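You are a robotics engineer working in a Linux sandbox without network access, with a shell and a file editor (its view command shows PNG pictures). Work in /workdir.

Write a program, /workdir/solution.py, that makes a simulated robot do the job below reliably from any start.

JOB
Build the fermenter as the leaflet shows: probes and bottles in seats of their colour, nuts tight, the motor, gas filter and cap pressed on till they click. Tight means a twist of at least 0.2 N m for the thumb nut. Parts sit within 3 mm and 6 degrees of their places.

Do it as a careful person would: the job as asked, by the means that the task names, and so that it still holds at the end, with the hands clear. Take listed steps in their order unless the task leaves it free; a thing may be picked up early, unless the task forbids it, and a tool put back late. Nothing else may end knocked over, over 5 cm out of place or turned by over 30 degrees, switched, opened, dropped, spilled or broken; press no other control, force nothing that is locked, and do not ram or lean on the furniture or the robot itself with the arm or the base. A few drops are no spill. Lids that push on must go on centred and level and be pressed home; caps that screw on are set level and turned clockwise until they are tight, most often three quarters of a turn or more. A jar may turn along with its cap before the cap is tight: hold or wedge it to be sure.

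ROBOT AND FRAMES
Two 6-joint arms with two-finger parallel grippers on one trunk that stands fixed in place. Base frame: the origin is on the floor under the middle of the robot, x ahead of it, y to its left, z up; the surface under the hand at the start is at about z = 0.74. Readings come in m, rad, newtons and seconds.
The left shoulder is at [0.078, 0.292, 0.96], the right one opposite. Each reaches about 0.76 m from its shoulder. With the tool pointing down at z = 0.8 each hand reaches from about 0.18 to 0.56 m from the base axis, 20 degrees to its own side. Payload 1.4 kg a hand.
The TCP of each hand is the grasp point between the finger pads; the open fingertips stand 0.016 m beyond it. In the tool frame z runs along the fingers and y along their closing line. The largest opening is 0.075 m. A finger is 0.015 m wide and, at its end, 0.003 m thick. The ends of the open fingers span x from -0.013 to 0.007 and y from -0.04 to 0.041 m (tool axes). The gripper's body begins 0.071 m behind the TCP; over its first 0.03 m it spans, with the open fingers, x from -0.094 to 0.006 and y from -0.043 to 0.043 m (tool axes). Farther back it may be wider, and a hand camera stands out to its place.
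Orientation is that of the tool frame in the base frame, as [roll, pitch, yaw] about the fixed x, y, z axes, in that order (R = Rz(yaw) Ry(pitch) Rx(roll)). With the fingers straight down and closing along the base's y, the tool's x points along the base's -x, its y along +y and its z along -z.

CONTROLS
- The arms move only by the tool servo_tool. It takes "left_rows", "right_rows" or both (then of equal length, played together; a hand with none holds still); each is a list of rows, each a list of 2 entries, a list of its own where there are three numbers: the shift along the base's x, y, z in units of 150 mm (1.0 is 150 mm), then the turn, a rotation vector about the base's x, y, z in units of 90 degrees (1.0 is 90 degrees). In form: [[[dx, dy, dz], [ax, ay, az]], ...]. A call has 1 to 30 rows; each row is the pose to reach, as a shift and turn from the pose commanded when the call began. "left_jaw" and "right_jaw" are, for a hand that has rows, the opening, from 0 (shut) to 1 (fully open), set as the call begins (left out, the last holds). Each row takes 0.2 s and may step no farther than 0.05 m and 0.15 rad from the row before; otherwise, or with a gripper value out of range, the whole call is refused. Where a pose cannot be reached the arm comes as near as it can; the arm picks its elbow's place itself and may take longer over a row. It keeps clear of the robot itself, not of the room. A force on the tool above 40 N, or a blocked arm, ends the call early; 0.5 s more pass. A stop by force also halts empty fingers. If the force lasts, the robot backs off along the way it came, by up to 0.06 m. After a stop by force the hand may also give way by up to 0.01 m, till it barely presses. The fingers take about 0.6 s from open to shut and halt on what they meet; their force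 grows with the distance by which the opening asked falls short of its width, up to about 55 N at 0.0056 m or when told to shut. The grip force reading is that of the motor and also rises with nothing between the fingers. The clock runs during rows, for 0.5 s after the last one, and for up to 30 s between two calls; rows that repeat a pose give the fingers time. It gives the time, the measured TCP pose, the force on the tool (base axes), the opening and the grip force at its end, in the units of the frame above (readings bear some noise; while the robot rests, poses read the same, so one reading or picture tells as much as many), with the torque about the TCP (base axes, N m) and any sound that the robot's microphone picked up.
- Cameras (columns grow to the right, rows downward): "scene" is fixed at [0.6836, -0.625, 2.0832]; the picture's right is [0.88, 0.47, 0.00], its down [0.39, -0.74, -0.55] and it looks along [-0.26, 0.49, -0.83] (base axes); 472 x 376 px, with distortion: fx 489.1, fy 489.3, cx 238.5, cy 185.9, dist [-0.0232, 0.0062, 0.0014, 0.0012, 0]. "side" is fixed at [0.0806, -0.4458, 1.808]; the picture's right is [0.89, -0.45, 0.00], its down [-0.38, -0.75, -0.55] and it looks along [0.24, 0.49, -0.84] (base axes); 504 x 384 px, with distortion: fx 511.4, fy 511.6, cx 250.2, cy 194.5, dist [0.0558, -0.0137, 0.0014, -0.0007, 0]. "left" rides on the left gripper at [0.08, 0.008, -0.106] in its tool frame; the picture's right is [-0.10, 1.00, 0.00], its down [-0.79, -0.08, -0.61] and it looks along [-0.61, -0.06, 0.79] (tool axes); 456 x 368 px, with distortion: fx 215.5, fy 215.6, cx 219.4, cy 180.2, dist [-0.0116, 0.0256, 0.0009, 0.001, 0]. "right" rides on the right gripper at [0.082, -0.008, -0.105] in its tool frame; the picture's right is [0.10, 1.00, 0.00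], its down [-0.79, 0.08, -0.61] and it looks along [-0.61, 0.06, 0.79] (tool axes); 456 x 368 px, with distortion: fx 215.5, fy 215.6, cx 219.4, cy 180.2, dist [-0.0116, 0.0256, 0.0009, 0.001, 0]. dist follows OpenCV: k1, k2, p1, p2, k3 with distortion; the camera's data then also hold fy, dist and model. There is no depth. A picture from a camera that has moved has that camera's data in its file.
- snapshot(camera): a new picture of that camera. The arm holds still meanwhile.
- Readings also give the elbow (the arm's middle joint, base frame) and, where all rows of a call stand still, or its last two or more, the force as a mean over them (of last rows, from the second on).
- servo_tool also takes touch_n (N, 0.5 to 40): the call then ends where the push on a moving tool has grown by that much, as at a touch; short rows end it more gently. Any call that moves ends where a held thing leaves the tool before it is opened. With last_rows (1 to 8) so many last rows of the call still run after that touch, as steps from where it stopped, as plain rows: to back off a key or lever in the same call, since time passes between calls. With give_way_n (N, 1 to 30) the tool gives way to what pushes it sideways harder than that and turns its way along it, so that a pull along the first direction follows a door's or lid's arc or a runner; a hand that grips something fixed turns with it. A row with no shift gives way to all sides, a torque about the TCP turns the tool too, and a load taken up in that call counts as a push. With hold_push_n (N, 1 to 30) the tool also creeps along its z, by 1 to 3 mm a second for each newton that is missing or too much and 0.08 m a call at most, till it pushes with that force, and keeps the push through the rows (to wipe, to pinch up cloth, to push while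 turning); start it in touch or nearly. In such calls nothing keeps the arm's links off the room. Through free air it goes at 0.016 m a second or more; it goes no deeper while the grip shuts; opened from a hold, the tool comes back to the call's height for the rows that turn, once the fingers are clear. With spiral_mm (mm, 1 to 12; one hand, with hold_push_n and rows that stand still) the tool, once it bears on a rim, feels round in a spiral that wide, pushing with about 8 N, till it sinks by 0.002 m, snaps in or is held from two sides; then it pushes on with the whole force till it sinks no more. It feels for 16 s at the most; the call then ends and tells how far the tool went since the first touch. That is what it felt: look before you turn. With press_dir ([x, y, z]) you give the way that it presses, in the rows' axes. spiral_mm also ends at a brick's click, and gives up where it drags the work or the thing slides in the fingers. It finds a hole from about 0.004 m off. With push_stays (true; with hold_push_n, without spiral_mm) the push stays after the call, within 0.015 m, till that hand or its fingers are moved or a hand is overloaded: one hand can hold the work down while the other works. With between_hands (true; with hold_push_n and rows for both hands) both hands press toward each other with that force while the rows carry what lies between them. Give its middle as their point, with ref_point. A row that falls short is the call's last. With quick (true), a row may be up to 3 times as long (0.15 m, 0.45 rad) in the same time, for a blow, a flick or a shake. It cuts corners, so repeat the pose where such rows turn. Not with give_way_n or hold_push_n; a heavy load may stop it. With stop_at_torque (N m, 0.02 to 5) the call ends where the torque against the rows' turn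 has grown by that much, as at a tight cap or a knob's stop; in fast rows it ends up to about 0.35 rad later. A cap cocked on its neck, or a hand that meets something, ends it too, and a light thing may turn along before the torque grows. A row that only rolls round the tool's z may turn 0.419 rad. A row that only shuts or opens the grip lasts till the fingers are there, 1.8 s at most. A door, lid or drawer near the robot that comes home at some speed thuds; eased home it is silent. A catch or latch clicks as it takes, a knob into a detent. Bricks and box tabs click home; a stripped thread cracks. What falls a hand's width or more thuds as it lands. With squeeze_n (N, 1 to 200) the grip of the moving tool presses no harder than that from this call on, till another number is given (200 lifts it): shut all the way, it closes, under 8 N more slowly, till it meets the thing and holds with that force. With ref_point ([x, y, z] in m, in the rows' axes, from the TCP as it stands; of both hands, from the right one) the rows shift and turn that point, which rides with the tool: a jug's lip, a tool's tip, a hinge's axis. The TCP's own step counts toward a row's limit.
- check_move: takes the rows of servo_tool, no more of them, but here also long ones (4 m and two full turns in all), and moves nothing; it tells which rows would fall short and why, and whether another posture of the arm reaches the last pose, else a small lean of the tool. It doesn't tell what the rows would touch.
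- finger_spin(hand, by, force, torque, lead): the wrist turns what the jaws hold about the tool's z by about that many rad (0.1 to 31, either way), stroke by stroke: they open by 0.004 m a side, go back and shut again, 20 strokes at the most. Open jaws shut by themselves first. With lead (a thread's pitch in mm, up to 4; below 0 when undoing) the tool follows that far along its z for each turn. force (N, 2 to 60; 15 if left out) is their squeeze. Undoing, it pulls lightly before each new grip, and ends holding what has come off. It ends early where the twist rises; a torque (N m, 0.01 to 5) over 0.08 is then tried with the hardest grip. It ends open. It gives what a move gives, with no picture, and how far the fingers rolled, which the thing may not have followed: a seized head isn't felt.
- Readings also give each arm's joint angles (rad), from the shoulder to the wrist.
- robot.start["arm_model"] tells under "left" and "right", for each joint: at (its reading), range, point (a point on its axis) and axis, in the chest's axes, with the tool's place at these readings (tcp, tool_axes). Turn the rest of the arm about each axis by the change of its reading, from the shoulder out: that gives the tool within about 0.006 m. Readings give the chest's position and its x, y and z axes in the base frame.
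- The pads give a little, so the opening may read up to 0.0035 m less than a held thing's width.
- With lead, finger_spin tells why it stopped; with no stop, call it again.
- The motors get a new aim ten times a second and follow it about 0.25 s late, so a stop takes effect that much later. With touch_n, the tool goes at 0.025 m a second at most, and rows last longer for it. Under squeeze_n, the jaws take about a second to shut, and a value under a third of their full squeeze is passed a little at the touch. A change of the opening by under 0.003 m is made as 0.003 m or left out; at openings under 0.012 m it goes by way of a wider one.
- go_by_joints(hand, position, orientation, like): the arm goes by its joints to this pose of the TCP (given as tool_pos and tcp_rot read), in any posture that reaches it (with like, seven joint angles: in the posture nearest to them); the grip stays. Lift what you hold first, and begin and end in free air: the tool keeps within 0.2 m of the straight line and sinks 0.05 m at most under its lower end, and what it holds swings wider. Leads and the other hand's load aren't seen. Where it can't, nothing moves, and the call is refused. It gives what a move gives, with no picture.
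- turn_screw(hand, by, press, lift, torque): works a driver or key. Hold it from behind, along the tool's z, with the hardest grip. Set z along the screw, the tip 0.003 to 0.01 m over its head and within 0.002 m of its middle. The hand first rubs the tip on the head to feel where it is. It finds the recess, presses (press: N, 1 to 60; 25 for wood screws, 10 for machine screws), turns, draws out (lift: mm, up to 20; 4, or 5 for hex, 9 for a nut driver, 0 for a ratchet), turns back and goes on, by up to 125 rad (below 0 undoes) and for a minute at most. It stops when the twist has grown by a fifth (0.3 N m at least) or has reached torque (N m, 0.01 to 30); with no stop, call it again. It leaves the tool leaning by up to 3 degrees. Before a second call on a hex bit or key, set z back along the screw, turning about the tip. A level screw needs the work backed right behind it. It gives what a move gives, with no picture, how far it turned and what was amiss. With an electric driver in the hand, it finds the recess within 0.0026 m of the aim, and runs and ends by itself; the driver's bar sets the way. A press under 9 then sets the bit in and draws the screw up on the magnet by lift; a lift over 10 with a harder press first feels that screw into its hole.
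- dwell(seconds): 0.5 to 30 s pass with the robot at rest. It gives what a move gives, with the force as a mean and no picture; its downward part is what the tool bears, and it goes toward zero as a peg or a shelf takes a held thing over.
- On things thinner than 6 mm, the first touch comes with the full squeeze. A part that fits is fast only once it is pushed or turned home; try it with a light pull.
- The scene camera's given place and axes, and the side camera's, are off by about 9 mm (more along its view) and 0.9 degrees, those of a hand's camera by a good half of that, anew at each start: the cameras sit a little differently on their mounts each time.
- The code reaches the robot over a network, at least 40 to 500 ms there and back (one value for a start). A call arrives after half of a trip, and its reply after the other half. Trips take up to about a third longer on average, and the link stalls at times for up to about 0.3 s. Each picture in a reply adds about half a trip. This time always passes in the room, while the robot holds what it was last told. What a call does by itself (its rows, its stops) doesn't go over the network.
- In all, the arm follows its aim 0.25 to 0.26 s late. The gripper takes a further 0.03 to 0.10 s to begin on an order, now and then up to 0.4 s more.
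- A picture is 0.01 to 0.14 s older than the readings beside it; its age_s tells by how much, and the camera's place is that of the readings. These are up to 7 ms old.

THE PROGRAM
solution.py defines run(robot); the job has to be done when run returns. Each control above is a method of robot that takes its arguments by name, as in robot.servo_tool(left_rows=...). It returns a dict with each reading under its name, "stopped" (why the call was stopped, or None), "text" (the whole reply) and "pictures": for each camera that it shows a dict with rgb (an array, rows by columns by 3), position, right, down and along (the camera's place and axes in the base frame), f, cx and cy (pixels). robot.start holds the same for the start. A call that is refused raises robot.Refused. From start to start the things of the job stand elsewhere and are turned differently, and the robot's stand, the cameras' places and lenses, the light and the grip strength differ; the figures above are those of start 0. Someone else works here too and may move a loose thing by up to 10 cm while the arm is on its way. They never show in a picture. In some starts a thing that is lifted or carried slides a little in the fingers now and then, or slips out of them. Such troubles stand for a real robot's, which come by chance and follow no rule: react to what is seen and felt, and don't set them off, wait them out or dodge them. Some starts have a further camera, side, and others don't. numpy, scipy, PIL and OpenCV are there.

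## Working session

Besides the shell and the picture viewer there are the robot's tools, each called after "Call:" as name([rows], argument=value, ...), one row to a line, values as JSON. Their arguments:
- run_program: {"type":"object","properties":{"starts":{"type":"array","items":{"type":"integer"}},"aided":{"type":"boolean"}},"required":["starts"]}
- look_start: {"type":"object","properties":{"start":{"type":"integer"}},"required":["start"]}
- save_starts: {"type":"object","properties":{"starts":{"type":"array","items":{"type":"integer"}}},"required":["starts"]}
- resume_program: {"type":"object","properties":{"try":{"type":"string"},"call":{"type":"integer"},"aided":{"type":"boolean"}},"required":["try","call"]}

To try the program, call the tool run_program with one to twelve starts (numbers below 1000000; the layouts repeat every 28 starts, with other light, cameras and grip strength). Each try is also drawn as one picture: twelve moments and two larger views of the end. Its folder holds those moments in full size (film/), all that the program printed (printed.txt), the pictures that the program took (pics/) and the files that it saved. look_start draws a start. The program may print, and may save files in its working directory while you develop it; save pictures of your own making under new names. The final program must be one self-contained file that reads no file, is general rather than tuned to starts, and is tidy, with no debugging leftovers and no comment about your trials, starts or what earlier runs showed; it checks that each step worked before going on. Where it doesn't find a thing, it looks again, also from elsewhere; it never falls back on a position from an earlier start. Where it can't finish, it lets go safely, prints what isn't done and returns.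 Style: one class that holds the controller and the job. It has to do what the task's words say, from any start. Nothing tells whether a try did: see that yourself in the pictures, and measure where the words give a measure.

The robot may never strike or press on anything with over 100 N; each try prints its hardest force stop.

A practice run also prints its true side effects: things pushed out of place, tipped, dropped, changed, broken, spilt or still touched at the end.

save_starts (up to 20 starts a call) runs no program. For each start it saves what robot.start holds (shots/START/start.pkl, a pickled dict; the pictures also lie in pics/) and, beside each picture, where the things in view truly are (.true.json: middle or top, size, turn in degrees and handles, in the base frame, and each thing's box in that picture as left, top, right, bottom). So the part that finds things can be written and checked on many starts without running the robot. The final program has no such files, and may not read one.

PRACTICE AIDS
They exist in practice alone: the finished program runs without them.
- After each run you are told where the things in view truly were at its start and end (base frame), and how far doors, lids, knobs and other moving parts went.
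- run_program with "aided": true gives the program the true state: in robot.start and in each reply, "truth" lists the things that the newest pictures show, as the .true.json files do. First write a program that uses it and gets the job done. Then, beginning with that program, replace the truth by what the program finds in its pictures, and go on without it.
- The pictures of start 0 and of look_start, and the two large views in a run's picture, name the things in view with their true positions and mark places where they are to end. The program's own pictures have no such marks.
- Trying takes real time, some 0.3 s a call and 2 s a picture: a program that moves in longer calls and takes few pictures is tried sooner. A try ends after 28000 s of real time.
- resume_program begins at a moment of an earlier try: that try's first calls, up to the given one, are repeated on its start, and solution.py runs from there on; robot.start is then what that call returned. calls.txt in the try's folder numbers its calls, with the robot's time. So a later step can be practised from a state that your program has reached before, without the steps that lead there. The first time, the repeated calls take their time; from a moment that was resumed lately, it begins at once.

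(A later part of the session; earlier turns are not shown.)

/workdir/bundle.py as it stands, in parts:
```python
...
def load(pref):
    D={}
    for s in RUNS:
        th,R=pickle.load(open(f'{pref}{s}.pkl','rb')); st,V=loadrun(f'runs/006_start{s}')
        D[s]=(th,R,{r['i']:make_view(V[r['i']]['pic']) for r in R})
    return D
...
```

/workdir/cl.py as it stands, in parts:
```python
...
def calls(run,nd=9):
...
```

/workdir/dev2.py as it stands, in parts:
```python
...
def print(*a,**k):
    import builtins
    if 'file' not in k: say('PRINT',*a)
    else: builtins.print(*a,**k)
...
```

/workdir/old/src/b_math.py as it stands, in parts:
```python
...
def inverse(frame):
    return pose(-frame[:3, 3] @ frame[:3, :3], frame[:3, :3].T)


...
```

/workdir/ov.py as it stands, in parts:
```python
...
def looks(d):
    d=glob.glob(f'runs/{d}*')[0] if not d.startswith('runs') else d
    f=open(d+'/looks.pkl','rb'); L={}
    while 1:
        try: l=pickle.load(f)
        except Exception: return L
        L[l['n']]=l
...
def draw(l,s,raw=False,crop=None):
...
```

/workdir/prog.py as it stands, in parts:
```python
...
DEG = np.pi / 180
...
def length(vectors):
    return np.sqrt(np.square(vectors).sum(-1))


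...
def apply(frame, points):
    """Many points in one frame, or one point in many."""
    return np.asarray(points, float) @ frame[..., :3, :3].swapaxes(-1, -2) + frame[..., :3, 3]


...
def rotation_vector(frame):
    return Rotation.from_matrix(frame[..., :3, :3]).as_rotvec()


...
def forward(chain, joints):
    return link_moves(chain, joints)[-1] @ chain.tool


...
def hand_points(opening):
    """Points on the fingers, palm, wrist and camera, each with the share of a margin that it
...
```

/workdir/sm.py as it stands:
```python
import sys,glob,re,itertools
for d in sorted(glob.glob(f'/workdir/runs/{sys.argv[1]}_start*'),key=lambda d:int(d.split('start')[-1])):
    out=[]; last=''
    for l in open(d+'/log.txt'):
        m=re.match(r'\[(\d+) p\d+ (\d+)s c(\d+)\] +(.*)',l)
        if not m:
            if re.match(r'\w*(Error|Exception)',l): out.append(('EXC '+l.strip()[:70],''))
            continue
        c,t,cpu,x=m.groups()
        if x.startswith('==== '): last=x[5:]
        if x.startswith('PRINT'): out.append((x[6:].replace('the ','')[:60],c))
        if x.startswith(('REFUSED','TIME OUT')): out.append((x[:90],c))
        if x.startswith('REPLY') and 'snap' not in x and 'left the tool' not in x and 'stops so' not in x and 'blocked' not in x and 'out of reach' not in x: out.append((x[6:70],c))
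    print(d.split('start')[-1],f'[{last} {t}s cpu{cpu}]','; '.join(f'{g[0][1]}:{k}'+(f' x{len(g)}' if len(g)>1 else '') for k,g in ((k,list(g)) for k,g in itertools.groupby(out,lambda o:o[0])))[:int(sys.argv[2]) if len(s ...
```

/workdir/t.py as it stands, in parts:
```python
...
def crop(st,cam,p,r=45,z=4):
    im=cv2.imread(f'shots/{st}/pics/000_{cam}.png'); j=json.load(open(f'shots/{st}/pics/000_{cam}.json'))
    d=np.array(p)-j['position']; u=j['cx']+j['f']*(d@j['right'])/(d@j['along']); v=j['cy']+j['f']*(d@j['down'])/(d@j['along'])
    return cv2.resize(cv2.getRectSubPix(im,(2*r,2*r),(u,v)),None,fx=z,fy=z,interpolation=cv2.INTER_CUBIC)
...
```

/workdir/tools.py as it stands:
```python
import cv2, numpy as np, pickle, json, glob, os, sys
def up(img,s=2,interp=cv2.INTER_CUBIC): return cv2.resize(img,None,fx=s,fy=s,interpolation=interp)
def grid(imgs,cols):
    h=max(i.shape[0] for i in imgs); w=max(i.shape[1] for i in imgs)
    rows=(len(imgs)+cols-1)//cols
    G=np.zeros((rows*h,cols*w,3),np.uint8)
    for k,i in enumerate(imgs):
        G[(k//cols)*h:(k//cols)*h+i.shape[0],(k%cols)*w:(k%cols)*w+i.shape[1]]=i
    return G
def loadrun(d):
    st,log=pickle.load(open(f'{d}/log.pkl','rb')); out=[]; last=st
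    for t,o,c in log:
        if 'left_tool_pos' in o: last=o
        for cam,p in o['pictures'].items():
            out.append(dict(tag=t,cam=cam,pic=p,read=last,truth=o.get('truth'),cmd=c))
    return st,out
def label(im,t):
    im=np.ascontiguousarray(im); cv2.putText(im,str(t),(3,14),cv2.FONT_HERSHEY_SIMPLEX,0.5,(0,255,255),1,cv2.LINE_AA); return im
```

```bash
cd /workdir && python sm.py 019 420; awk '/==== STEP 12/{f=1} f' runs/019_start1/log.txt | head -50 | cut -c1-230
```

```text
0 [STEP 17 alkali bottle 1718s cpu84] 252:nut: right arm was stopped: out of reach; 773:alkali bottle: fingers missed it x8; :EXC RuntimeError: gave up on the alkali bottle
1 [STEP 12 motor 1604s cpu87] 176:nut: left arm was stopped: out of reach; 669:motor: right arm was stopped: stopped in row 4 (right hand): x8; :EXC RuntimeError: gave up on the motor
3 [STEP 16 acid bottle 1404s cpu81] 725:acid bottle: fingers missed it x6; 780:acid bottle: left arm was stopped: stopped in row 17 (left h; 788:acid bottle: no hand can get at it; :EXC RuntimeError: gave up on the acid bottle
4 [STEP 16 acid bottle 1587s cpu76] 91:ring: left arm was stopped: stopped in row 6 (left hand): he; 733:acid bottle: fingers missed it x8; :EXC RuntimeError: gave up on the acid bottle
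6 [STEP 16 acid bottle 1416s cpu83] 210:nut: right arm was stopped: out of reach; 506:green tube: it can't be put there as it is held; 714:acid bottle: fingers missed it x8; :EXC RuntimeError: gave up on the acid bottle
8 [STEP 6 nut 733s cpu86] 45:nut: it is not where it was x5; 293:nut: no hand can get at it x7; :EXC RuntimeError: gave up on the nut
9 [STEP 5 nut 581s cpu56] 204:nut: right arm was stopped: stopped in row 5 (right hand): h; 213:nut: right arm was stopped: out of reach; 219:nut: it is not where it was x5; 258:nut: no hand can get at it; :EXC RuntimeError: gave up on the nut
11 [STEP 17 alkali bottle 1768s cpu116] 74:cage: it can't be put there as it is held; 776:acid bottle: fingers missed it x2; 820:alkali bottle: fingers met something; 829:alkali bottle: fingers missed it x5; 879:alkali bottle: right arm was stopped: stopped in row 24 (rig; 955:alkali bottle: it is nowhere to be seen; :EXC RuntimeError: gave up on the alkali bottle
12 [STEP 12 motor 1614s cpu83] 54:vessel: left arm was stopped: stopped in row 6 (left hand): ; 709:motor: right arm was stopped: stopped in row 4 (right hand): x8; :EXC RuntimeError: gave up on the motor
13 [STEP 16 acid bottle 1549s cpu82] 81:cage: it can't be put there as it is held; 466:stirrer: it is not where it was x2; 542:green tube: it can't be put there as it is held; 788:acid bottle: fingers missed it x8; :EXC RuntimeError: gave up on the acid bottle
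15 [STEP 6 nut 609s cpu59] 44:vessel: it is not where it was; 254:nut: it is not where it was x8; :EXC RuntimeError: gave up on the nut
16 [STEP 4 nut 709s cpu55] 45:vessel: it is not where it was; 86:cage: left arm was stopped: stopped in row 4 (left hand): he; 305:nut: it can't be put there as it is held; 312:nut: something is in way x7; :EXC RuntimeError: gave up on the nut
[639 p96 1218s c72] ==== STEP 12 motor
[639 p96 1218s c72] plan motor right cost 2.6 [ 381.3 -308.   783.8] tilt 35 hd 0 0.0575 home
[641 p96 1225s c73]  cross l [ 220.  560. 1040.] tilt 17 hd 57 err [0.3 0.8 2.2]
[642 p96 1229s c73]  cross r [ 381.3 -308.   834.8] tilt 35 hd 0 err [-3.4 -2.3 -1.2]
[643 p97 1229s c73] look r rack:0.88/104/0.3 motor:0.69/95/0.4 cap:0.86/12/1.1 acid b:0.70/26/0.9 alkali:0.90/19/0.0
[644 p97 1232s c73]  slide err [0.9 0.6 2.7] op 57.4 F [-0.5 -1.1  0.6] M [-0.03, -0.02, 0.01]
[645 p97 1233s c73]  dip want 2.7 dq [ 1.7  5.5 -1.6  2.1 -0.1  0.2] op 57.4 F [-1.1 -0.5  2.1] M [-0.04, 0.02, 0.03]
[646 p97 1234s c73]  steer [0.5 1.1] -> [0.2 0.6] 1
[647 p97 1236s c73]  jaws (0,) op 38.9 F [ 0.6 -0.2  0.3] M [0.03, 0.04, 0.0] 34.6
[648 p97 1238s c73]  slide err [ 1.3 -0.2 -0.3] op 38.9 F [-0.6  0.4 -2.3] M [0.01, -0.02, -0.02]
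[649 p98 1238s c73] look r rack:0.80/80/0.6 motor:0.48/84/0.8 cap:0.87/12/0.0 acid b:0.70/18/0.9 alkali:0.90/7/0.1
[649 p98 1238s c73]  hold moved [0.1 0.  0.7][ 1.4 33.4 -1. ] 
[650 p98 1245s c73]  cross r [381.1 145.2 984.9] tilt 37 hd 45 err [-2.7  0.3 -5.2]
[651 p99 1245s c74] look r base:0.86/12/0.7 head:0.77/109/2.0 nut:0.64/26/0.7 nut:0.64/26/2.4 stirre:0.71/34/0.1 yellow:0.84/38/0.6 green :0.36/3/0.0 black :0.67/32/0.1 blue p:0.67/47/1.0 motor:0.58/74/0.1
[651 p99 1245s c74]  hold moved [-0.1  0.   0.1][ 1.3  5.3 -1. ] 
[652 p99 1246s c74]  dip in berth [-5.2 -2.4 11.4] axis [ 4.  36.9] gates [10.] want 3.1 dq [ 0.8 12.1  1.1 -1.2 -1.3 -1.5] op 38.9 F [-1.6 -1.4 -1.5] M [0.02, 0.01, 0.03]
[655 p99 1250s c74]  steer [-5.3 -2.4] -> [0.7 1.5] 3
[656 p100 1250s c74] look r base:0.96/12/0.3 head:0.80/119/1.3 nut:0.64/26/0.3 nut:0.62/25/0.3 stirre:0.62/32/0.2 yellow:0.79/39/0.6 green :0.65/7/0.1 black :0.63/33/0.2 blue p:0.71/49/0.3 motor:0.57/73/0.1
[656 p100 1250s c74]  hold moved [-0.  0.  0.][ 0.6  1.8 -0.5] 
[664 p100 1260s c74]  steer [1.5 1.7] -> [ 0.  -0.4] 8
[665 p100 1262s c74]  dip in berth [-0.1 -0.9  0.6] axis [-17.   51.3] gates [10.] want 7.6 dq [-0.9 19.7 -1.   0.4 -0.7  0.9] op 38.9 F [-0.9 -2.7  0. ] M [-0.02, 0.05, 0.02]
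[666 p100 1263s c74]  slide err [-0.6 -0.5  1.4] op 38.9 F [-0.9  0.6 -0.2] M [0.0, 0.04, -0.02]
[669 p100 1268s c74] REPLY [('stopped', 'stopped in row 4 (right hand): the arm was blocked; the commanded pose is now the measured one'), ('heard', 'snap'), ('stops so far', 1), ('stopped in row 4 (right hand)', 'the arm was bloc
[669 p100 1268s c74] PRINT motor: the right arm was stopped: stopped in row 4 (right hand): the arm was blocked; the commanded pose is now the measured one
[670 p101 1268s c74] look r base:0.90/11/0.8 head:0.77/139/2.7 nut:0.65/27/0.1 nut:0.66/23/0.2 stirre:0.42/21/0.3 yellow:0.83/43/0.4 black :0.65/38/0.1 blue p:0.70/49/0.2 motor:0.56/61/0.4
[670 p101 1268s c74] RECOVERED True 
[670 p101 1268s c74] plan motor right cost 0.0 held None home
[671 p101 1270s c74] REPLY [('stops so far', 1)]
[672 p101 1272s c75] REPLY [('stops so far', 1)]
[672 p101 1272s c75]  cross r [381.3 144.8 984.6] tilt 38 hd 44 err [-1.6 -4.5 -0.2]
[673 p102 1272s c75] look r base:0.92/9/1.7 head:0.80/122/1.0 nut:0.67/26/0.2 nut:0.63/23/0.0 stirre:0.14/34/0.3 yellow:0.69/38/2.4 green :0.21/8/0.1 black :0.70/32/0.1 blue p:0.70/45/0.1 motor:0.50/74/0.4
[673 p102 1272s c75]  hold moved [-0.   0.  -0.1][ 0.1  1.4 -0.1] 
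[674 p102 1274s c75] REPLY [('stops so far', 1)]
[674 p102 1274s c75]  dip in berth [ 1.2 -6.3 20. ] axis [-0.3 12.1] gates [10.] want 6.7 dq [-1.2  1.9  2.3 -2.2  0.3  0.8] op 38.9 F [-1.3 -2.2  0.8] M [-0.04, 0.08, -0.03]
[675 p102 1275s c75] REPLY [('stops so far', 1)]
[676 p102 1276s c75] REPLY [('stops so far', 1)]
[677 p102 1277s c75] REPLY [('stops so far', 1)]
[678 p102 1278s c75] REPLY [('stops so far', 1)]
[679 p102 1280s c75] REPLY [('stops so far', 1)]
[680 p102 1281s c75] REPLY [('stops so far', 1)]
[681 p102 1282s c75] REPLY [('stops so far', 1)]
[682 p102 1283s c75] REPLY [('stops so far', 1)]
[682 p102 1283s c75]  steer [ 1.  -6.5] -> [ 0.  -3.2] 8
[683 p103 1283s c75] look r base:1.00/8/0.2 head:0.81/122/0.2 nut:0.61/27/0.1 nut:0.62/23/0.1 stirre:0.15/31/0.2 yellow:0.78/37/3.2 green :0.03/7/0.0 black :0.64/33/0.1 blue p:0.71/46/0.1 motor:0.48/75/0.3
[683 p103 1283s c75]  hold moved [-0.  -0.  -0.1][-0.1  1.5  0.1] 
[684 p103 1285s c75] REPLY [('stops so far', 1)]
[685 p103 1286s c75] REPLY [('stops so far', 1)]
[686 p103 1288s c75] REPLY [('stops so far', 1)]
[687 p103 1289s c75] REPLY [('stops so far', 1)]
[688 p103 1290s c75] REPLY [('stops so far', 1)]
```

```bash
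cd /workdir && cat cl.py; cat > /tmp/p.py <<'E'
import pickle,glob,re,numpy as np
np.set_printoptions(precision=1,suppress=True)
for d in sorted(glob.glob('runs/019_start*')):
    f=open(d+'/calls.pkl','rb'); C={}
    while 1:
        try: c=pickle.load(f)
        except Exception: break
        C[c[0]]=c
    n=0
    for i,c in C.items():
        if c[3].get('heard')=='snap':
            h='left' if 'left_rows' in c[2] else 'right'
            print(d[14:],i,h[0],[ (C[j][3][h+'_ft_force'][2], round(C[j][3][h+'_tool_pos'][2]*1e3,1)) for j in range(i-3,i+2) if j in C],(c[3]['stopped'] or '')[:60])
        elif c[3].get('heard'): print(d[14:],i,'HEARD',c[3]['heard'])
E
python /tmp/p.py
```

```text
import pickle,glob
from prog import *
np.set_printoptions(precision=1,suppress=True,linewidth=200)
def calls(run,nd=9):
    d=glob.glob(f'runs/{run}')[0]; st=int(d.split('start')[-1]); f=open(d+'/calls.pkl','rb')
    try: S=pickle.load(open(d+'/start.pkl','rb'))
    except Exception: S=pickle.load(open(f'shots/{st}/start.pkl','rb'))
    ch={h:make_chain(S['arm_model'][h],S['chest position']) for h in HANDS}; aim={}; q={}; out=[]; t=0
    while 1:
        try: n,name,k,o=pickle.load(f)
        except Exception: return out
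        for h in HANDS:
            T=pose(o[h+'_tool_pos'],Rotation.from_euler('xyz',o[h+'_tcp_rot']).as_matrix()); j=np.array(o[h+'_joint angles'])[JOINTS]; j+=np.clip(backward(ch[h],T)-j,-.006,.006)
            if name=='go_by_joints' and k['hand']==h: aim[h]=pose(k['position'],Rotation.from_euler('xyz',k['orientation']).as_matrix())
            if h+'_rows' in k and h in aim:
                A=np.array([pose(aim[h][:3,3]+np.array(s)*.15,pose(turn=np.array(w)*np.pi/2)[:3,:3]@aim[h][:3,:3]) for s,w in np.round(k[h+"_rows"],nd)]); aim[h]=A[-1]
                out.append(Record(n=n,h=h,chain=ch[h],aims=backward(ch[h],A),q0=q[h],q=j,o=o,k=k,dt=o['time_s']-t))
            q[h]=j
        t=o['time_s']
0 625 l [(0.4, 948.5), (7.9, 946.6), (13.5, 942.4), (21.4, 936.0), (4.4, 944.5)] 
0 712 l [(0.2, 969.6), (0.6, 967.3), (9.8, 966.4), (16.0, 964.7), (3.5, 965.9)] 
0 736 l [(0.0, 943.6), (1.5, 941.2), (6.5, 940.4), (15.6, 938.7), (3.8, 939.9)] 
1 669 r [(-0.2, 969.8), (7.5, 967.3), (14.2, 963.4), (3.9, 966.4)] stopped in row 4 (right hand): the arm was blocked; the comm
11 667 r [(-1.3, 964.7), (8.6, 962.7), (14.1, 960.7), (20.3, 955.8), (2.4, 962.1)] 
11 731 r [(-1.0, 976.5), (0.2, 975.5), (7.5, 973.2), (13.9, 970.2), (-0.4, 973.1)] 
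11 765 l [(0.9, 947.3), (6.3, 945.0), (15.2, 942.7), (21.2, 939.7), (3.4, 945.4)] 
12 709 r [(1.2, 966.1), (7.5, 962.8), (13.8, 958.3), (2.8, 962.2)] stopped in row 4 (right hand): the arm was blocked; the comm
13 685 l [(1.1, 968.1), (6.5, 966.3), (13.1, 964.8), (21.3, 961.9), (4.4, 965.9)] 
13 748 r [(-0.3, 971.3), (-0.4, 970.8), (6.6, 969.1), (10.8, 966.4), (-0.4, 968.5)] 
13 777 l [(1.7, 944.5), (7.6, 942.3), (15.1, 940.2), (21.7, 936.6), (3.9, 942.5)] 
3 615 r [(-0.1, 968.9), (5.7, 967.5), (11.7, 965.6), (20.3, 962.5), (1.4, 967.1)] 
3 670 r [(-0.1, 983.1), (1.9, 981.4), (5.7, 979.1), (11.4, 975.9), (0.7, 979.4)] 
3 713 l [(-0.3, 944.6), (1.6, 943.9), (9.2, 942.1), (16.2, 940.1), (4.2, 942.1)] 
3 780 HEARD thud
4 609 l [(-2.3, 958.7), (5.9, 956.4), (14.5, 955.4), (22.1, 953.8), (0.8, 955.6)] 
4 692 r [(-1.7, 987.7), (0.4, 988.0), (1.2, 975.7), (0.0, 971.0), (5.8, 969.6)] 
4 722 l [(-0.6, 943.6), (0.8, 941.2), (8.1, 939.9), (15.1, 938.6), (2.2, 939.8)] 
6 608 r [(0.6, 964.8), (6.9, 963.8), (13.6, 962.6), (19.6, 960.6), (-1.1, 963.0)] 
6 661 r [(0.1, 978.4), (0.4, 976.1), (6.3, 974.6), (14.0, 972.6), (-2.8, 974.7)] 
6 703 l [(0.6, 943.9), (1.4, 942.0), (7.1, 940.4), (18.3, 939.0), (1.9, 940.3)] 
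```

```bash
cd /workdir && cat > /tmp/p.py <<'E'
import sys; sys.path.insert(0,'/workdir')
from cl import *
for st,ns in ((0,[625,736]),(1,[668,669]),(12,[708,709]),(11,[667,765]),(13,[685,777]),(3,[615]),(4,[609])):
    for c in calls(f'019_start{st}'):
        if c.n in ns or (st in(1,12) and c.o['stopped'] and 'blocked' in c.o['stopped'] and c.n<760):
            A=forward(c.chain,c.aims); T=forward(c.chain,c.q); T0=forward(c.chain,c.q0)
            print(st,c.n,c.h[0],'tilt',round(np.arccos(-T[2,2])/DEG),'dist',length(A[:,:3,3]-T0[:3,3])[-4:]*1e3,'ang',length(rotation_vector(A@inverse(T0)))[-4:]*1e3,'dq',(c.aims[-1]-c.q)*1e3,c.o[c.h+'_ft_force'],bool(c.o['stopped']))
E
python /tmp/p.py; grep -h "blocked" runs/019_start1/log.txt | head -1 | cut -c1-400; python - <<'E'
import pickle
f=open('/workdir/runs/019_start1/calls.pkl','rb')
while 1:
    c=pickle.load(f)
    if c[0]==669: print({k:v for k,v in c[3].items() if k not in('truth',) and not k.startswith(('left_','chest'))}); break
E
```

```text
0 625 l tilt 39 dist [ 90.3 103.8 117.1 117.1] ang [327.6 376.4 425.2 425.2] dq [ -2.5  85.   92.1 233.8  -6.7  -1.7] [-0.8, 1.6, 21.4] False
0 736 l tilt 9 dist [27.2 33.3 39.4 39.4] ang [ 66.7  85.7 104.7 104.7] dq [ -0.5  61.3  43.4 -49.2  83.6   2. ] [0.8, 1.8, 15.6] False
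1 668 r tilt 39 dist [58.5 76.3 93.8 93.8] ang [181.1 238.9 296.6 296.6] dq [ -2.1  77.4  65.8 144.4  -2.2  -4.8] [0.6, 1.2, 14.2] False
1 669 r tilt 40 dist [107.2 124.3 140.9 140.9] ang [345.6 403.4 461.1 461.1] dq [  0.6 133.7  98.2 249.6  -9.6  -1.1] [0.1, -0.5, 3.9] True
1 697 r tilt 41 dist [153.9 169.8 185.3 185.3] ang [509.5 566.6 623.7 623.7] dq [  1.  187.6 137.2 328.2 -12.8  -3.4] [1.1, -1.2, 3.1] True
1 722 r tilt 41 dist [110.3 127.8 144.9 144.9] ang [357.  414.3 471.6 471.6] dq [  2.1 134.8 110.  242.5  -7.5  -1. ] [1.1, -0.4, 2.0] True
1 749 r tilt 45 dist [123.6 141.6 159.3 159.3] ang [389.5 452.6 515.7 515.7] dq [  1.1 145.  111.2 276.7 -14.   -2.2] [0.2, -0.4, 1.6] True
12 708 r tilt 48 dist [ 79.  101.2 122.9 122.9] ang [233.7 302.2 370.8 370.8] dq [ -0.9  92.   78.6 185.1   1.3  -0.2] [-1.5, 0.7, 13.8] False
12 709 r tilt 49 dist [139.1 159.7 179.7 179.7] ang [425.  494.3 563.7 563.7] dq [  1.1 154.  109.3 318.3  -0.7   0.6] [0.4, -0.2, 2.8] True
12 736 r tilt 50 dist [141.5 162.3 182.6 182.6] ang [434.5 502.8 571.  571. ] dq [ -0.  161.7 100.6 332.8  -1.    0.4] [-0.1, 0.0, 0.8] True
11 667 r tilt 27 dist [ 76.2  88.5 100.5 100.5] ang [260.8 300.9 340.9 340.9] dq [  0.4 112.9  78.6 142.8   0.1  -4. ] [0.6, 1.0, 20.3] False
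11 765 l tilt 13 dist [69.6 80.  90.4 90.4] ang [214.1 247.3 280.5 280.5] dq [  1.3 108.1  79.5  28.8 162.   -1.5] [0.0, -0.7, 21.2] False
13 685 l tilt 6 dist [49.7 57.3 64.9 64.9] ang [165.7 193.3 221.  221. ] dq [  -0.9   89.5   66.6   29.3 -113.9    4.3] [1.0, -1.4, 21.3] False
13 777 l tilt 39 dist [64.  73.2 82.2 82.2] ang [231.1 265.7 300.2 300.2] dq [ -0.   98.   75.9  71.4 143.1   5.5] [-0.8, 0.6, 21.7] False
3 615 r tilt 23 dist [62.1 72.9 83.5 83.5] ang [210.7 247.6 284.5 284.5] dq [ -0.6 104.3  68.4 109.7  -6.8   1.1] [3.0, 0.2, 20.3] False
4 609 l tilt 18 dist [51.  58.3 65.5 65.5] ang [176.6 203.7 230.8 230.8] dq [-0.2 91.3 78.8 60.6 -8.   1.5] [0.1, 0.7, 22.1] False
[669 p100 1268s c74] REPLY [('stopped', 'stopped in row 4 (right hand): the arm was blocked; the commanded pose is now the measured one'), ('heard', 'snap'), ('stops so far', 1), ('stopped in row 4 (right hand)', 'the arm was blocked; the commanded pose is now the measured one')]
{'stopped': 'stopped in row 4 (right hand): the arm was blocked; the commanded pose is now the measured one', 'time_s': 1268.3, 'right_tool_pos': [0.3761, 0.1532, 0.9664], 'right_tcp_rot': [3.095, 0.705, -2.332], 'right_ft_force': [0.1, -0.5, 3.9], 'right_moment': [-0.17, 0.06, 0.01], 'right_opening': 0.0389, 'right_finger_force': 34.6, 'right_joint angles': [0.969, 0.642, 0.0, 1.141, 0.653, 1.627, 0.12], 'right_elbow': [0.1609, -0.1529, 1.1711], "right joints allow a turn about the tool's z of": [1.92, -2.094], 'heard': 'snap', 'stops so far': 1, 'stopped in row 4 (right hand)': 'the arm was blocked; the commanded pose is now the measured one'}
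```

```bash
cd /workdir && for s in 0 1 6 9; do grep -B4 -m1 "PRINT nut: the .* out of reach" runs/019_start$s/log.txt | cut -c1-260; echo; done; python - <<'E'
import pickle
for st,n in((0,252),(1,176),(6,210),(9,213)):
  f=open(f'/workdir/runs/019_start{st}/calls.pkl','rb')
  while 1:
    c=pickle.load(f)
    if c[0]==n: print({k:v for k,v in c[3].items() if 'reach' in k}); break
E
```

```text
[249 p55 579s c46] ==== STEP 6 nut
[249 p55 579s c46] plan nut right cost 3.0 [ 220.8 -238.   760.9] tilt 20 hd 90 0.045 home
[251 p55 588s c46]  cross l [ 220.  560. 1040.] tilt 17 hd 57 err [-1.1  0.3  1.1]
[252 p55 594s c47] REPLY [('right hand out of reach, approached as far as the arm can', "row 27 (row 27: the arm would meet the robot's body; short by 0.025 m and 0.017 rad)")]
[252 p55 594s c47] PRINT nut: the right arm was stopped: out of reach

[171 p41 326s c47] plan nut left cost 1.3 [226.7  -2.1 761.4] tilt 10 hd -90 0.045 home
[174 p41 335s c47]  cross l [226.7  -2.1 798.4] tilt 10 hd -90 err [-0.8  0.6 -1.1]
[175 p42 335s c47] look l base:0.52/101/1.4 rack:0.76/26/0.5 nut:0.52/43/0.4 stirre:0.42/72/0.8 green :0.46/4/0.4 black :0.27/13/0.2 acid b:0.59/57/0.6
[176 p42 336s c47] REPLY [('left hand out of reach, approached as far as the arm can', "row 1 (row 1: the arm would meet the robot's body; short by 0.005 m and 0.0 rad)")]
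[176 p42 336s c47] PRINT nut: the left arm was stopped: out of reach

[206 p48 426s c43] ==== STEP 5 nut
[206 p48 426s c43] plan nut right cost 2.4 [ 218.3 -256.4  761.2] tilt 15 hd 90 0.045 home
[209 p48 435s c44]  cross l [ 220.  560. 1040.] tilt 17 hd 57 err [1.5 0.2 0.8]
[210 p48 441s c44] REPLY [('right hand out of reach, approached as far as the arm can', "row 27 (row 27: the arm would meet the robot's body; short by 0.023 m and 0.017 rad)")]
[210 p48 441s c44] PRINT nut: the right arm was stopped: out of reach

[212 p52 501s c48] right off [  0.8   7.  -10.  -40.7   8.7 -21.5] stand [-9.   5.6  0.9] [ -1.1 -10.    0.1] flange [-0.4  0.3 -1.9][ 0.3  0.8 -0.5] drag [1.4 1.2 1.  1.1 1.  1.1 1.2 1.  1.  1.2 1.1 1.4]
[212 p52 501s c48] base [383.5 106.4 740. ][0.  0.  0.1] rack [ 101.  -249.5    0. ] leaflet [240.1  66.4   0. ][ 0.   0.  63.5]
[212 p52 501s c48] plan nut right cost 10.2 [ 195.9 -311.5  762.2] tilt 5 hd 30 0.045 [237.2   3.9 740. ]
[213 p52 505s c48] REPLY [('right hand out of reach, approached as far as the arm can', "row 9 (row 9: the arm would meet the robot's body; short by 0.012 m and 0.0 rad)")]
[213 p52 505s c48] PRINT nut: the right arm was stopped: out of reach

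{'right hand out of reach, approached as far as the arm can': "row 27 (row 27: the arm would meet the robot's body; short by 0.025 m and 0.017 rad)"}
{'left hand out of reach, approached as far as the arm can': "row 1 (row 1: the arm would meet the robot's body; short by 0.005 m and 0.0 rad)"}
{'right hand out of reach, approached as far as the arm can': "row 27 (row 27: the arm would meet the robot's body; short by 0.023 m and 0.017 rad)"}
{'right hand out of reach, approached as far as the arm can': "row 9 (row 9: the arm would meet the robot's body; short by 0.012 m and 0.0 rad)"}
```

```bash
cd /workdir && cat > /tmp/p.py <<'E'
import sys; sys.path.insert(0,'/workdir')
from cl import *
def dist(P):
    d=np.maximum(abs(P-(0,0,.827))-(.163,.45,.032),-1); return np.where(d.max(-1)>0,length(np.maximum(d,0)),d.max(-1))
for st,n,row in((0,252,27),(1,176,1),(6,210,27),(9,213,9)):
    for c in calls(f'019_start{st}'):
        if c.n==n:
            A=forward(c.chain,c.aims); pts=hand_points(.045)[0]
            print(st,len(A),c.o[c.h+'_opening'])
            for r in range(max(0,row-3),min(row+1,len(A))):
                T=A[r]; P=apply(T,pts); d=dist(P); k=d.argmin()
                print('  ',r+1,T[:3,3]*1e3,'z',T[:3,2]*100,'x',T[:3,0]*100,'d',round(d[k]*1e3,1),pts[k]*1e3,P[k]*1e3)
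            T=forward(c.chain,c.q); print('   got',T[:3,3]*1e3,dist(apply(T,pts)).min()*1e3)
E
python /tmp/p.py; ls ex*.py; head -30 ex5.py
```

```text
0 30 0.0448
   25 [ 226.6 -237.4  852.6] z [ -2.9  37.7 -92.6] x [ -1.7 -92.6 -37.7] d 32.8 [  6.   35.3 -25. ] [ 191.9 -252.2  874.6]
   26 [ 224.  -240.3  819.9] z [ -4.   36.1 -93.2] x [ -4.6 -93.2 -35.9] d 19.3 [  6.   43.4 -44. ] [ 182.1 -260.5  861.1]
   27 [ 214.1 -242.   790.4] z [ -3.7  35.1 -93.6] x [ -4.8 -93.6 -34.9] d 6.9 [  6.  46. -54.] [ 169.9 -265.1  841.2]
   28 [ 214.1 -242.   790.4] z [ -3.7  35.1 -93.6] x [ -4.8 -93.6 -34.9] d 6.9 [  6.  46. -54.] [ 169.9 -265.1  841.2]
   got [ 220.8 -242.1  816.1] 16.000375382876936
1 9 0.0452
   1 [214.1 -11.6 786.9] z [ -0.4 -20.3 -97.9] x [  2.8  97.9 -20.3] d 2.7 [-94. -46. -54.] [165.7 -91.4 858.8]
   2 [214.  -11.8 781.1] z [ -0.4 -20.3 -97.9] x [  3.   97.9 -20.3] d 2.4 [-94. -46. -54.] [165.4 -91.4 853. ]
   got [215.3 -13.2 798.2] 5.6210194309334325
6 30 0.0451
   25 [ 227.6 -261.9  854.3] z [ -0.1  24.6 -96.9] x [  0.1 -96.9 -24.6] d 34.2 [  6.   32.4 -18. ] [ 195.3 -272.2  870.3]
   26 [ 225.  -265.3  822.4] z [ -1.1  22.5 -97.4] x [ -3.3 -97.4 -22.5] d 19.7 [  6.   43.4 -44. ] [ 181.8 -279.7  864.7]
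   27 [ 215.4 -267.4  793.1] z [ -0.6  21.3 -97.7] x [ -3.2 -97.7 -21.3] d 6.6 [  6.  46. -54.] [ 169.6 -283.4  845.1]
   28 [ 215.4 -267.4  793.1] z [ -0.6  21.3 -97.7] x [ -3.2 -97.7 -21.3] d 6.6 [  6.  46. -54.] [ 169.6 -283.4  845.1]
   got [ 222.1 -266.   817.3] 16.15459395569133
9 12 0.0451
   7 [ 200.4 -316.2  853.6] z [-12.8  -3.7 -99.1] x [-87.1 -47.4  13. ] d 18.4 [ 6.  25.3 13. ] [ 181.4 -297.3  842.2]
   8 [ 199.9 -316.2  824.2] z [-12.7  -3.7 -99.1] x [-87.1 -47.4  12.9] d 17.6 [  6.   37.9 -31. ] [ 180.6 -284.6  856.7]
   9 [ 189.4 -314.4  794.8] z [-12.6  -3.2 -99.1] x [-87.4 -46.9  12.6] d 6.4 [  6.   43.4 -44. ] [ 169.4 -277.5  840.5]
   10 [ 189.4 -314.4  794.8] z [-12.6  -3.2 -99.1] x [-87.4 -46.9  12.6] d 6.4 [  6.   43.4 -44. ] [ 169.4 -277.5  840.5]
   got [ 188.6 -318.2  811. ] 6.440517934984263
ex1.py
ex2.py
ex3.py
ex4.py
ex5.py
ex_base.py
H=('left','right')
def run(robot):
    A={h:Arm(robot.start['arm_model'][h]) for h in H}; cmd={}; log=[]; rng=np.random.default_rng(1)
    def sync(h,p,R):
        o=robot.go_by_joints(hand=h,position=list(p),orientation=list(Rot.from_matrix(R).as_euler('xyz'))); cmd[h]=A[h].ik(np.array(p),R,np.array(o[h+'_joint angles'])[IDX])[0]; log.append(('sync',o,dict(cmd),None))
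    def rows(tag,Q,**kw):
        a={}
        for h,qs in Q.items():
            p0,R0=A[h].fk(cmd[h]); a[h+'_rows']=[[list((p-p0)/.15),list(logR(R@R0.T)/(np.pi/2))] for p,R in map(A[h].fk,qs)]; cmd[h]=np.array(qs[-1])
        try: o=robot.servo_tool(**a,**kw)
        except robot.Refused: o=robot.servo_tool(**a,quick=True); o['quick']=1
        log.append((tag,o,dict(cmd),{h:q0[h] for h in Q}))
        if o['stopped'] or any('reach' in k for k in o): print(tag,o['text'][:300])
        return o
    def goto(T,n=12): rows('go',{h:[cmd[h]+(T[h]-cmd[h])*k/n for k in range(1,n+1)] for h in T})

    sync('right',[.3,-.2,1.0],att(1.57,.6))
    for p,hd,t in (([.3,.05,.96],0,0),([.3,.05,.96],-1.57,0),([.3,.0,.96],.6,0)):
        sync('left',p,att(hd,t)); log.append(('hand',robot.snapshot(camera='right'),None,None))
    sync('right',[.25,-.5,1.0],att(0,.2))
    out=[]
    for y,z,hd,t in ((.09,.76,-90,0),(.09,.76,0,-20),(.09,.76,-150,15),(.09,.76,-150,0),(.09,.8,-90,0),(.09,.83,-90,0),(.09,.86,-90,0),(.09,.88,-90,0),(.09,.9,-90,0),(.3,.76,0,0),(.55,.76,90,0),(.62,.76,90,0)):
        p0=np.array([.32,y,.97]); R=att(np.radians(hd),np.radians(t))
        try: sync('left',p0,att(np.radians(np.clip(hd,-120,120)),.1))
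        except robot.Refused as e: print('ref',y,hd); continue
        R0=A['left'].fk(cmd['left'])[1]; w=list(logR(R@R0.T)/(np.pi/2)); last=None
        for x in np.arange(.28,.09,-.01):
            o=robot.check_move(left_rows=[[list((np.array([xx,y,z])-p0)/.15),w] for xx in (max(x,.25),x)])
            if any('short' in k for k in o):
                last=o['text']
```

```bash
cd /workdir && for s in 8 15 9; do grep -B3 -A4 -m1 "PRINT nut: it is not where" runs/019_start$s/log.txt | cut -c1-200; echo; done
```

```text
[42 p16 122s c28]  cross r [ 220. -560. 1040.] tilt 17 hd -57 err [ 1.2  0.9 -0. ]
[44 p16 128s c29]  cross l [195.  128.7 799.2] tilt 5 hd -0 err [-0.2  2.  -0.4]
[45 p17 128s c29] look l base:0.78/136/2.2 rack:0.92/20/0.0 ring:0.80/37/1.3 nut:0.79/26/0.2 yellow:0.77/23/0.3 green :0.64/9/0.4
[45 p17 128s c29] PRINT nut: it is not where it was
[46 p17 130s c29]  jaws (0.049999999999999996,) op 50.0 F [ 0.2 -0.2 -0.5] M [-0.01, -0.01, -0.02] 0.1
[48 p18 132s c29] look l base:0.77/171/0.3 rack:0.73/68/0.1 vessel:0.77/69/0.6 ring:0.83/77/0.2 nut:0.05/3/0.6 stirre:0.30/25/0.4 yellow:0.79/29/0.2 green :0.75/27/0.2 motor:0.68/24/0.6
[48 p18 132s c29] RECOVERED False TRUE [-144.8   27.7    9. ] z [ 0. 19.] tilt 0 yaw -25.0 est [-145.1   28.     9.5]
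[49 p18 140s c30]  cross l [ 287.5   87.6 1012.6] tilt 18 hd -139 err [ 2.   2.  -0.1]

[251 p58 537s c48] plan nut right cost 11.6 [ 176.1 -271.   762.8] tilt 20 hd -0 0.045 home
[253 p58 544s c48]  cross r [ 195.  -271.   799.8] tilt 20 hd -0 err [-0.6  0.5 -0.4]
[254 p59 544s c48] look r base:0.76/136/1.2 rack:0.74/8/0.7 cage:0.02/5/0.1 nut:0.20/27/0.4 stirre:0.24/46/0.5 cap:0.91/22/0.8 filter:0.69/35/0.3
[254 p59 544s c48] PRINT nut: it is not where it was
[255 p59 546s c48]  jaws (0.049999999999999996,) op 49.9 F [ 0.   0.  -0.5] M [-0.01, 0.0, 0.0] 0.2
[257 p60 548s c49] look r base:0.54/234/0.4 cage:0.11/25/0.1 ring:0.53/6/1.3 head:0.00/4/0.0 nut:0.41/23/0.4 stirre:0.32/43/0.7 cap:0.95/8/0.0 filter:0.75/52/0.3
[257 p60 548s c49] RECOVERED True TRUE [-156.8 -275.3    9. ] z [ 0. 19.] tilt 0 yaw -42.0 est [-157.4 -275.5    9.7]
[257 p60 548s c49] plan nut right cost 11.6 [ 176.5 -271.   762.9] tilt 20 hd -0 0.045 home

[217 p53 510s c49] plan nut right cost 12.0 [ 195.3 -315.3  762.3] tilt 10 hd 30 0.045 [218.3  -5.1 740. ]
[218 p53 514s c49]  cross r [ 195.3 -315.3  799.3] tilt 10 hd 30 err [-1.9 -0.3  1.5]
[219 p54 514s c49] look r base:0.60/19/1.3 rack:0.99/3/0.5 nut:0.36/35/0.9
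[219 p54 514s c49] PRINT nut: it is not where it was
[220 p54 516s c49]  jaws (0.0501,) op 50.0 F [-0.1 -0.5 -0.5] M [0.02, 0.01, 0.04] 0.1
[222 p55 518s c49] look r base:0.58/37/1.0 rack:0.94/16/0.4 nut:0.44/32/0.4 acid b:0.68/8/0.2
[222 p55 518s c49] RECOVERED True TRUE [-184.7 -418.4    9. ] z [ 0. 19.] tilt 180 yaw -1.0 est [-186.7 -420.5    9.4]
[222 p55 518s c50] plan nut right cost 10.7 [ 195.2 -314.9  762.3] tilt 10 hd 30 0.045 [246.5  -1.7 740. ]
```

```bash
cd /workdir && cat > mv.py <<'E'
"""mv.py 'run:n,n run:n' cols scale [raw|both] [crop]"""
from ov import *
ims=[]; s=float(sys.argv[3]); crop=[eval(a) for a in sys.argv[4:] if ',' in a]
for a in sys.argv[1].split():
    r,ns=a.split(':'); r=r.replace('/','_start'); L=looks('runs/'+r)
    for n in eval(f'[{ns}]'):
        for raw in ([True,False] if 'both' in sys.argv else ['raw' in sys.argv]): ims.append(draw(L[n],s,raw,crop and crop[0]))
cv2.imwrite('v/a.png',grid(ims,int(sys.argv[2])))
E
python mv.py "019/8:17,18 019/15:59,60 019/9:54,55" 2 1.7
```

```text
(no output)
```

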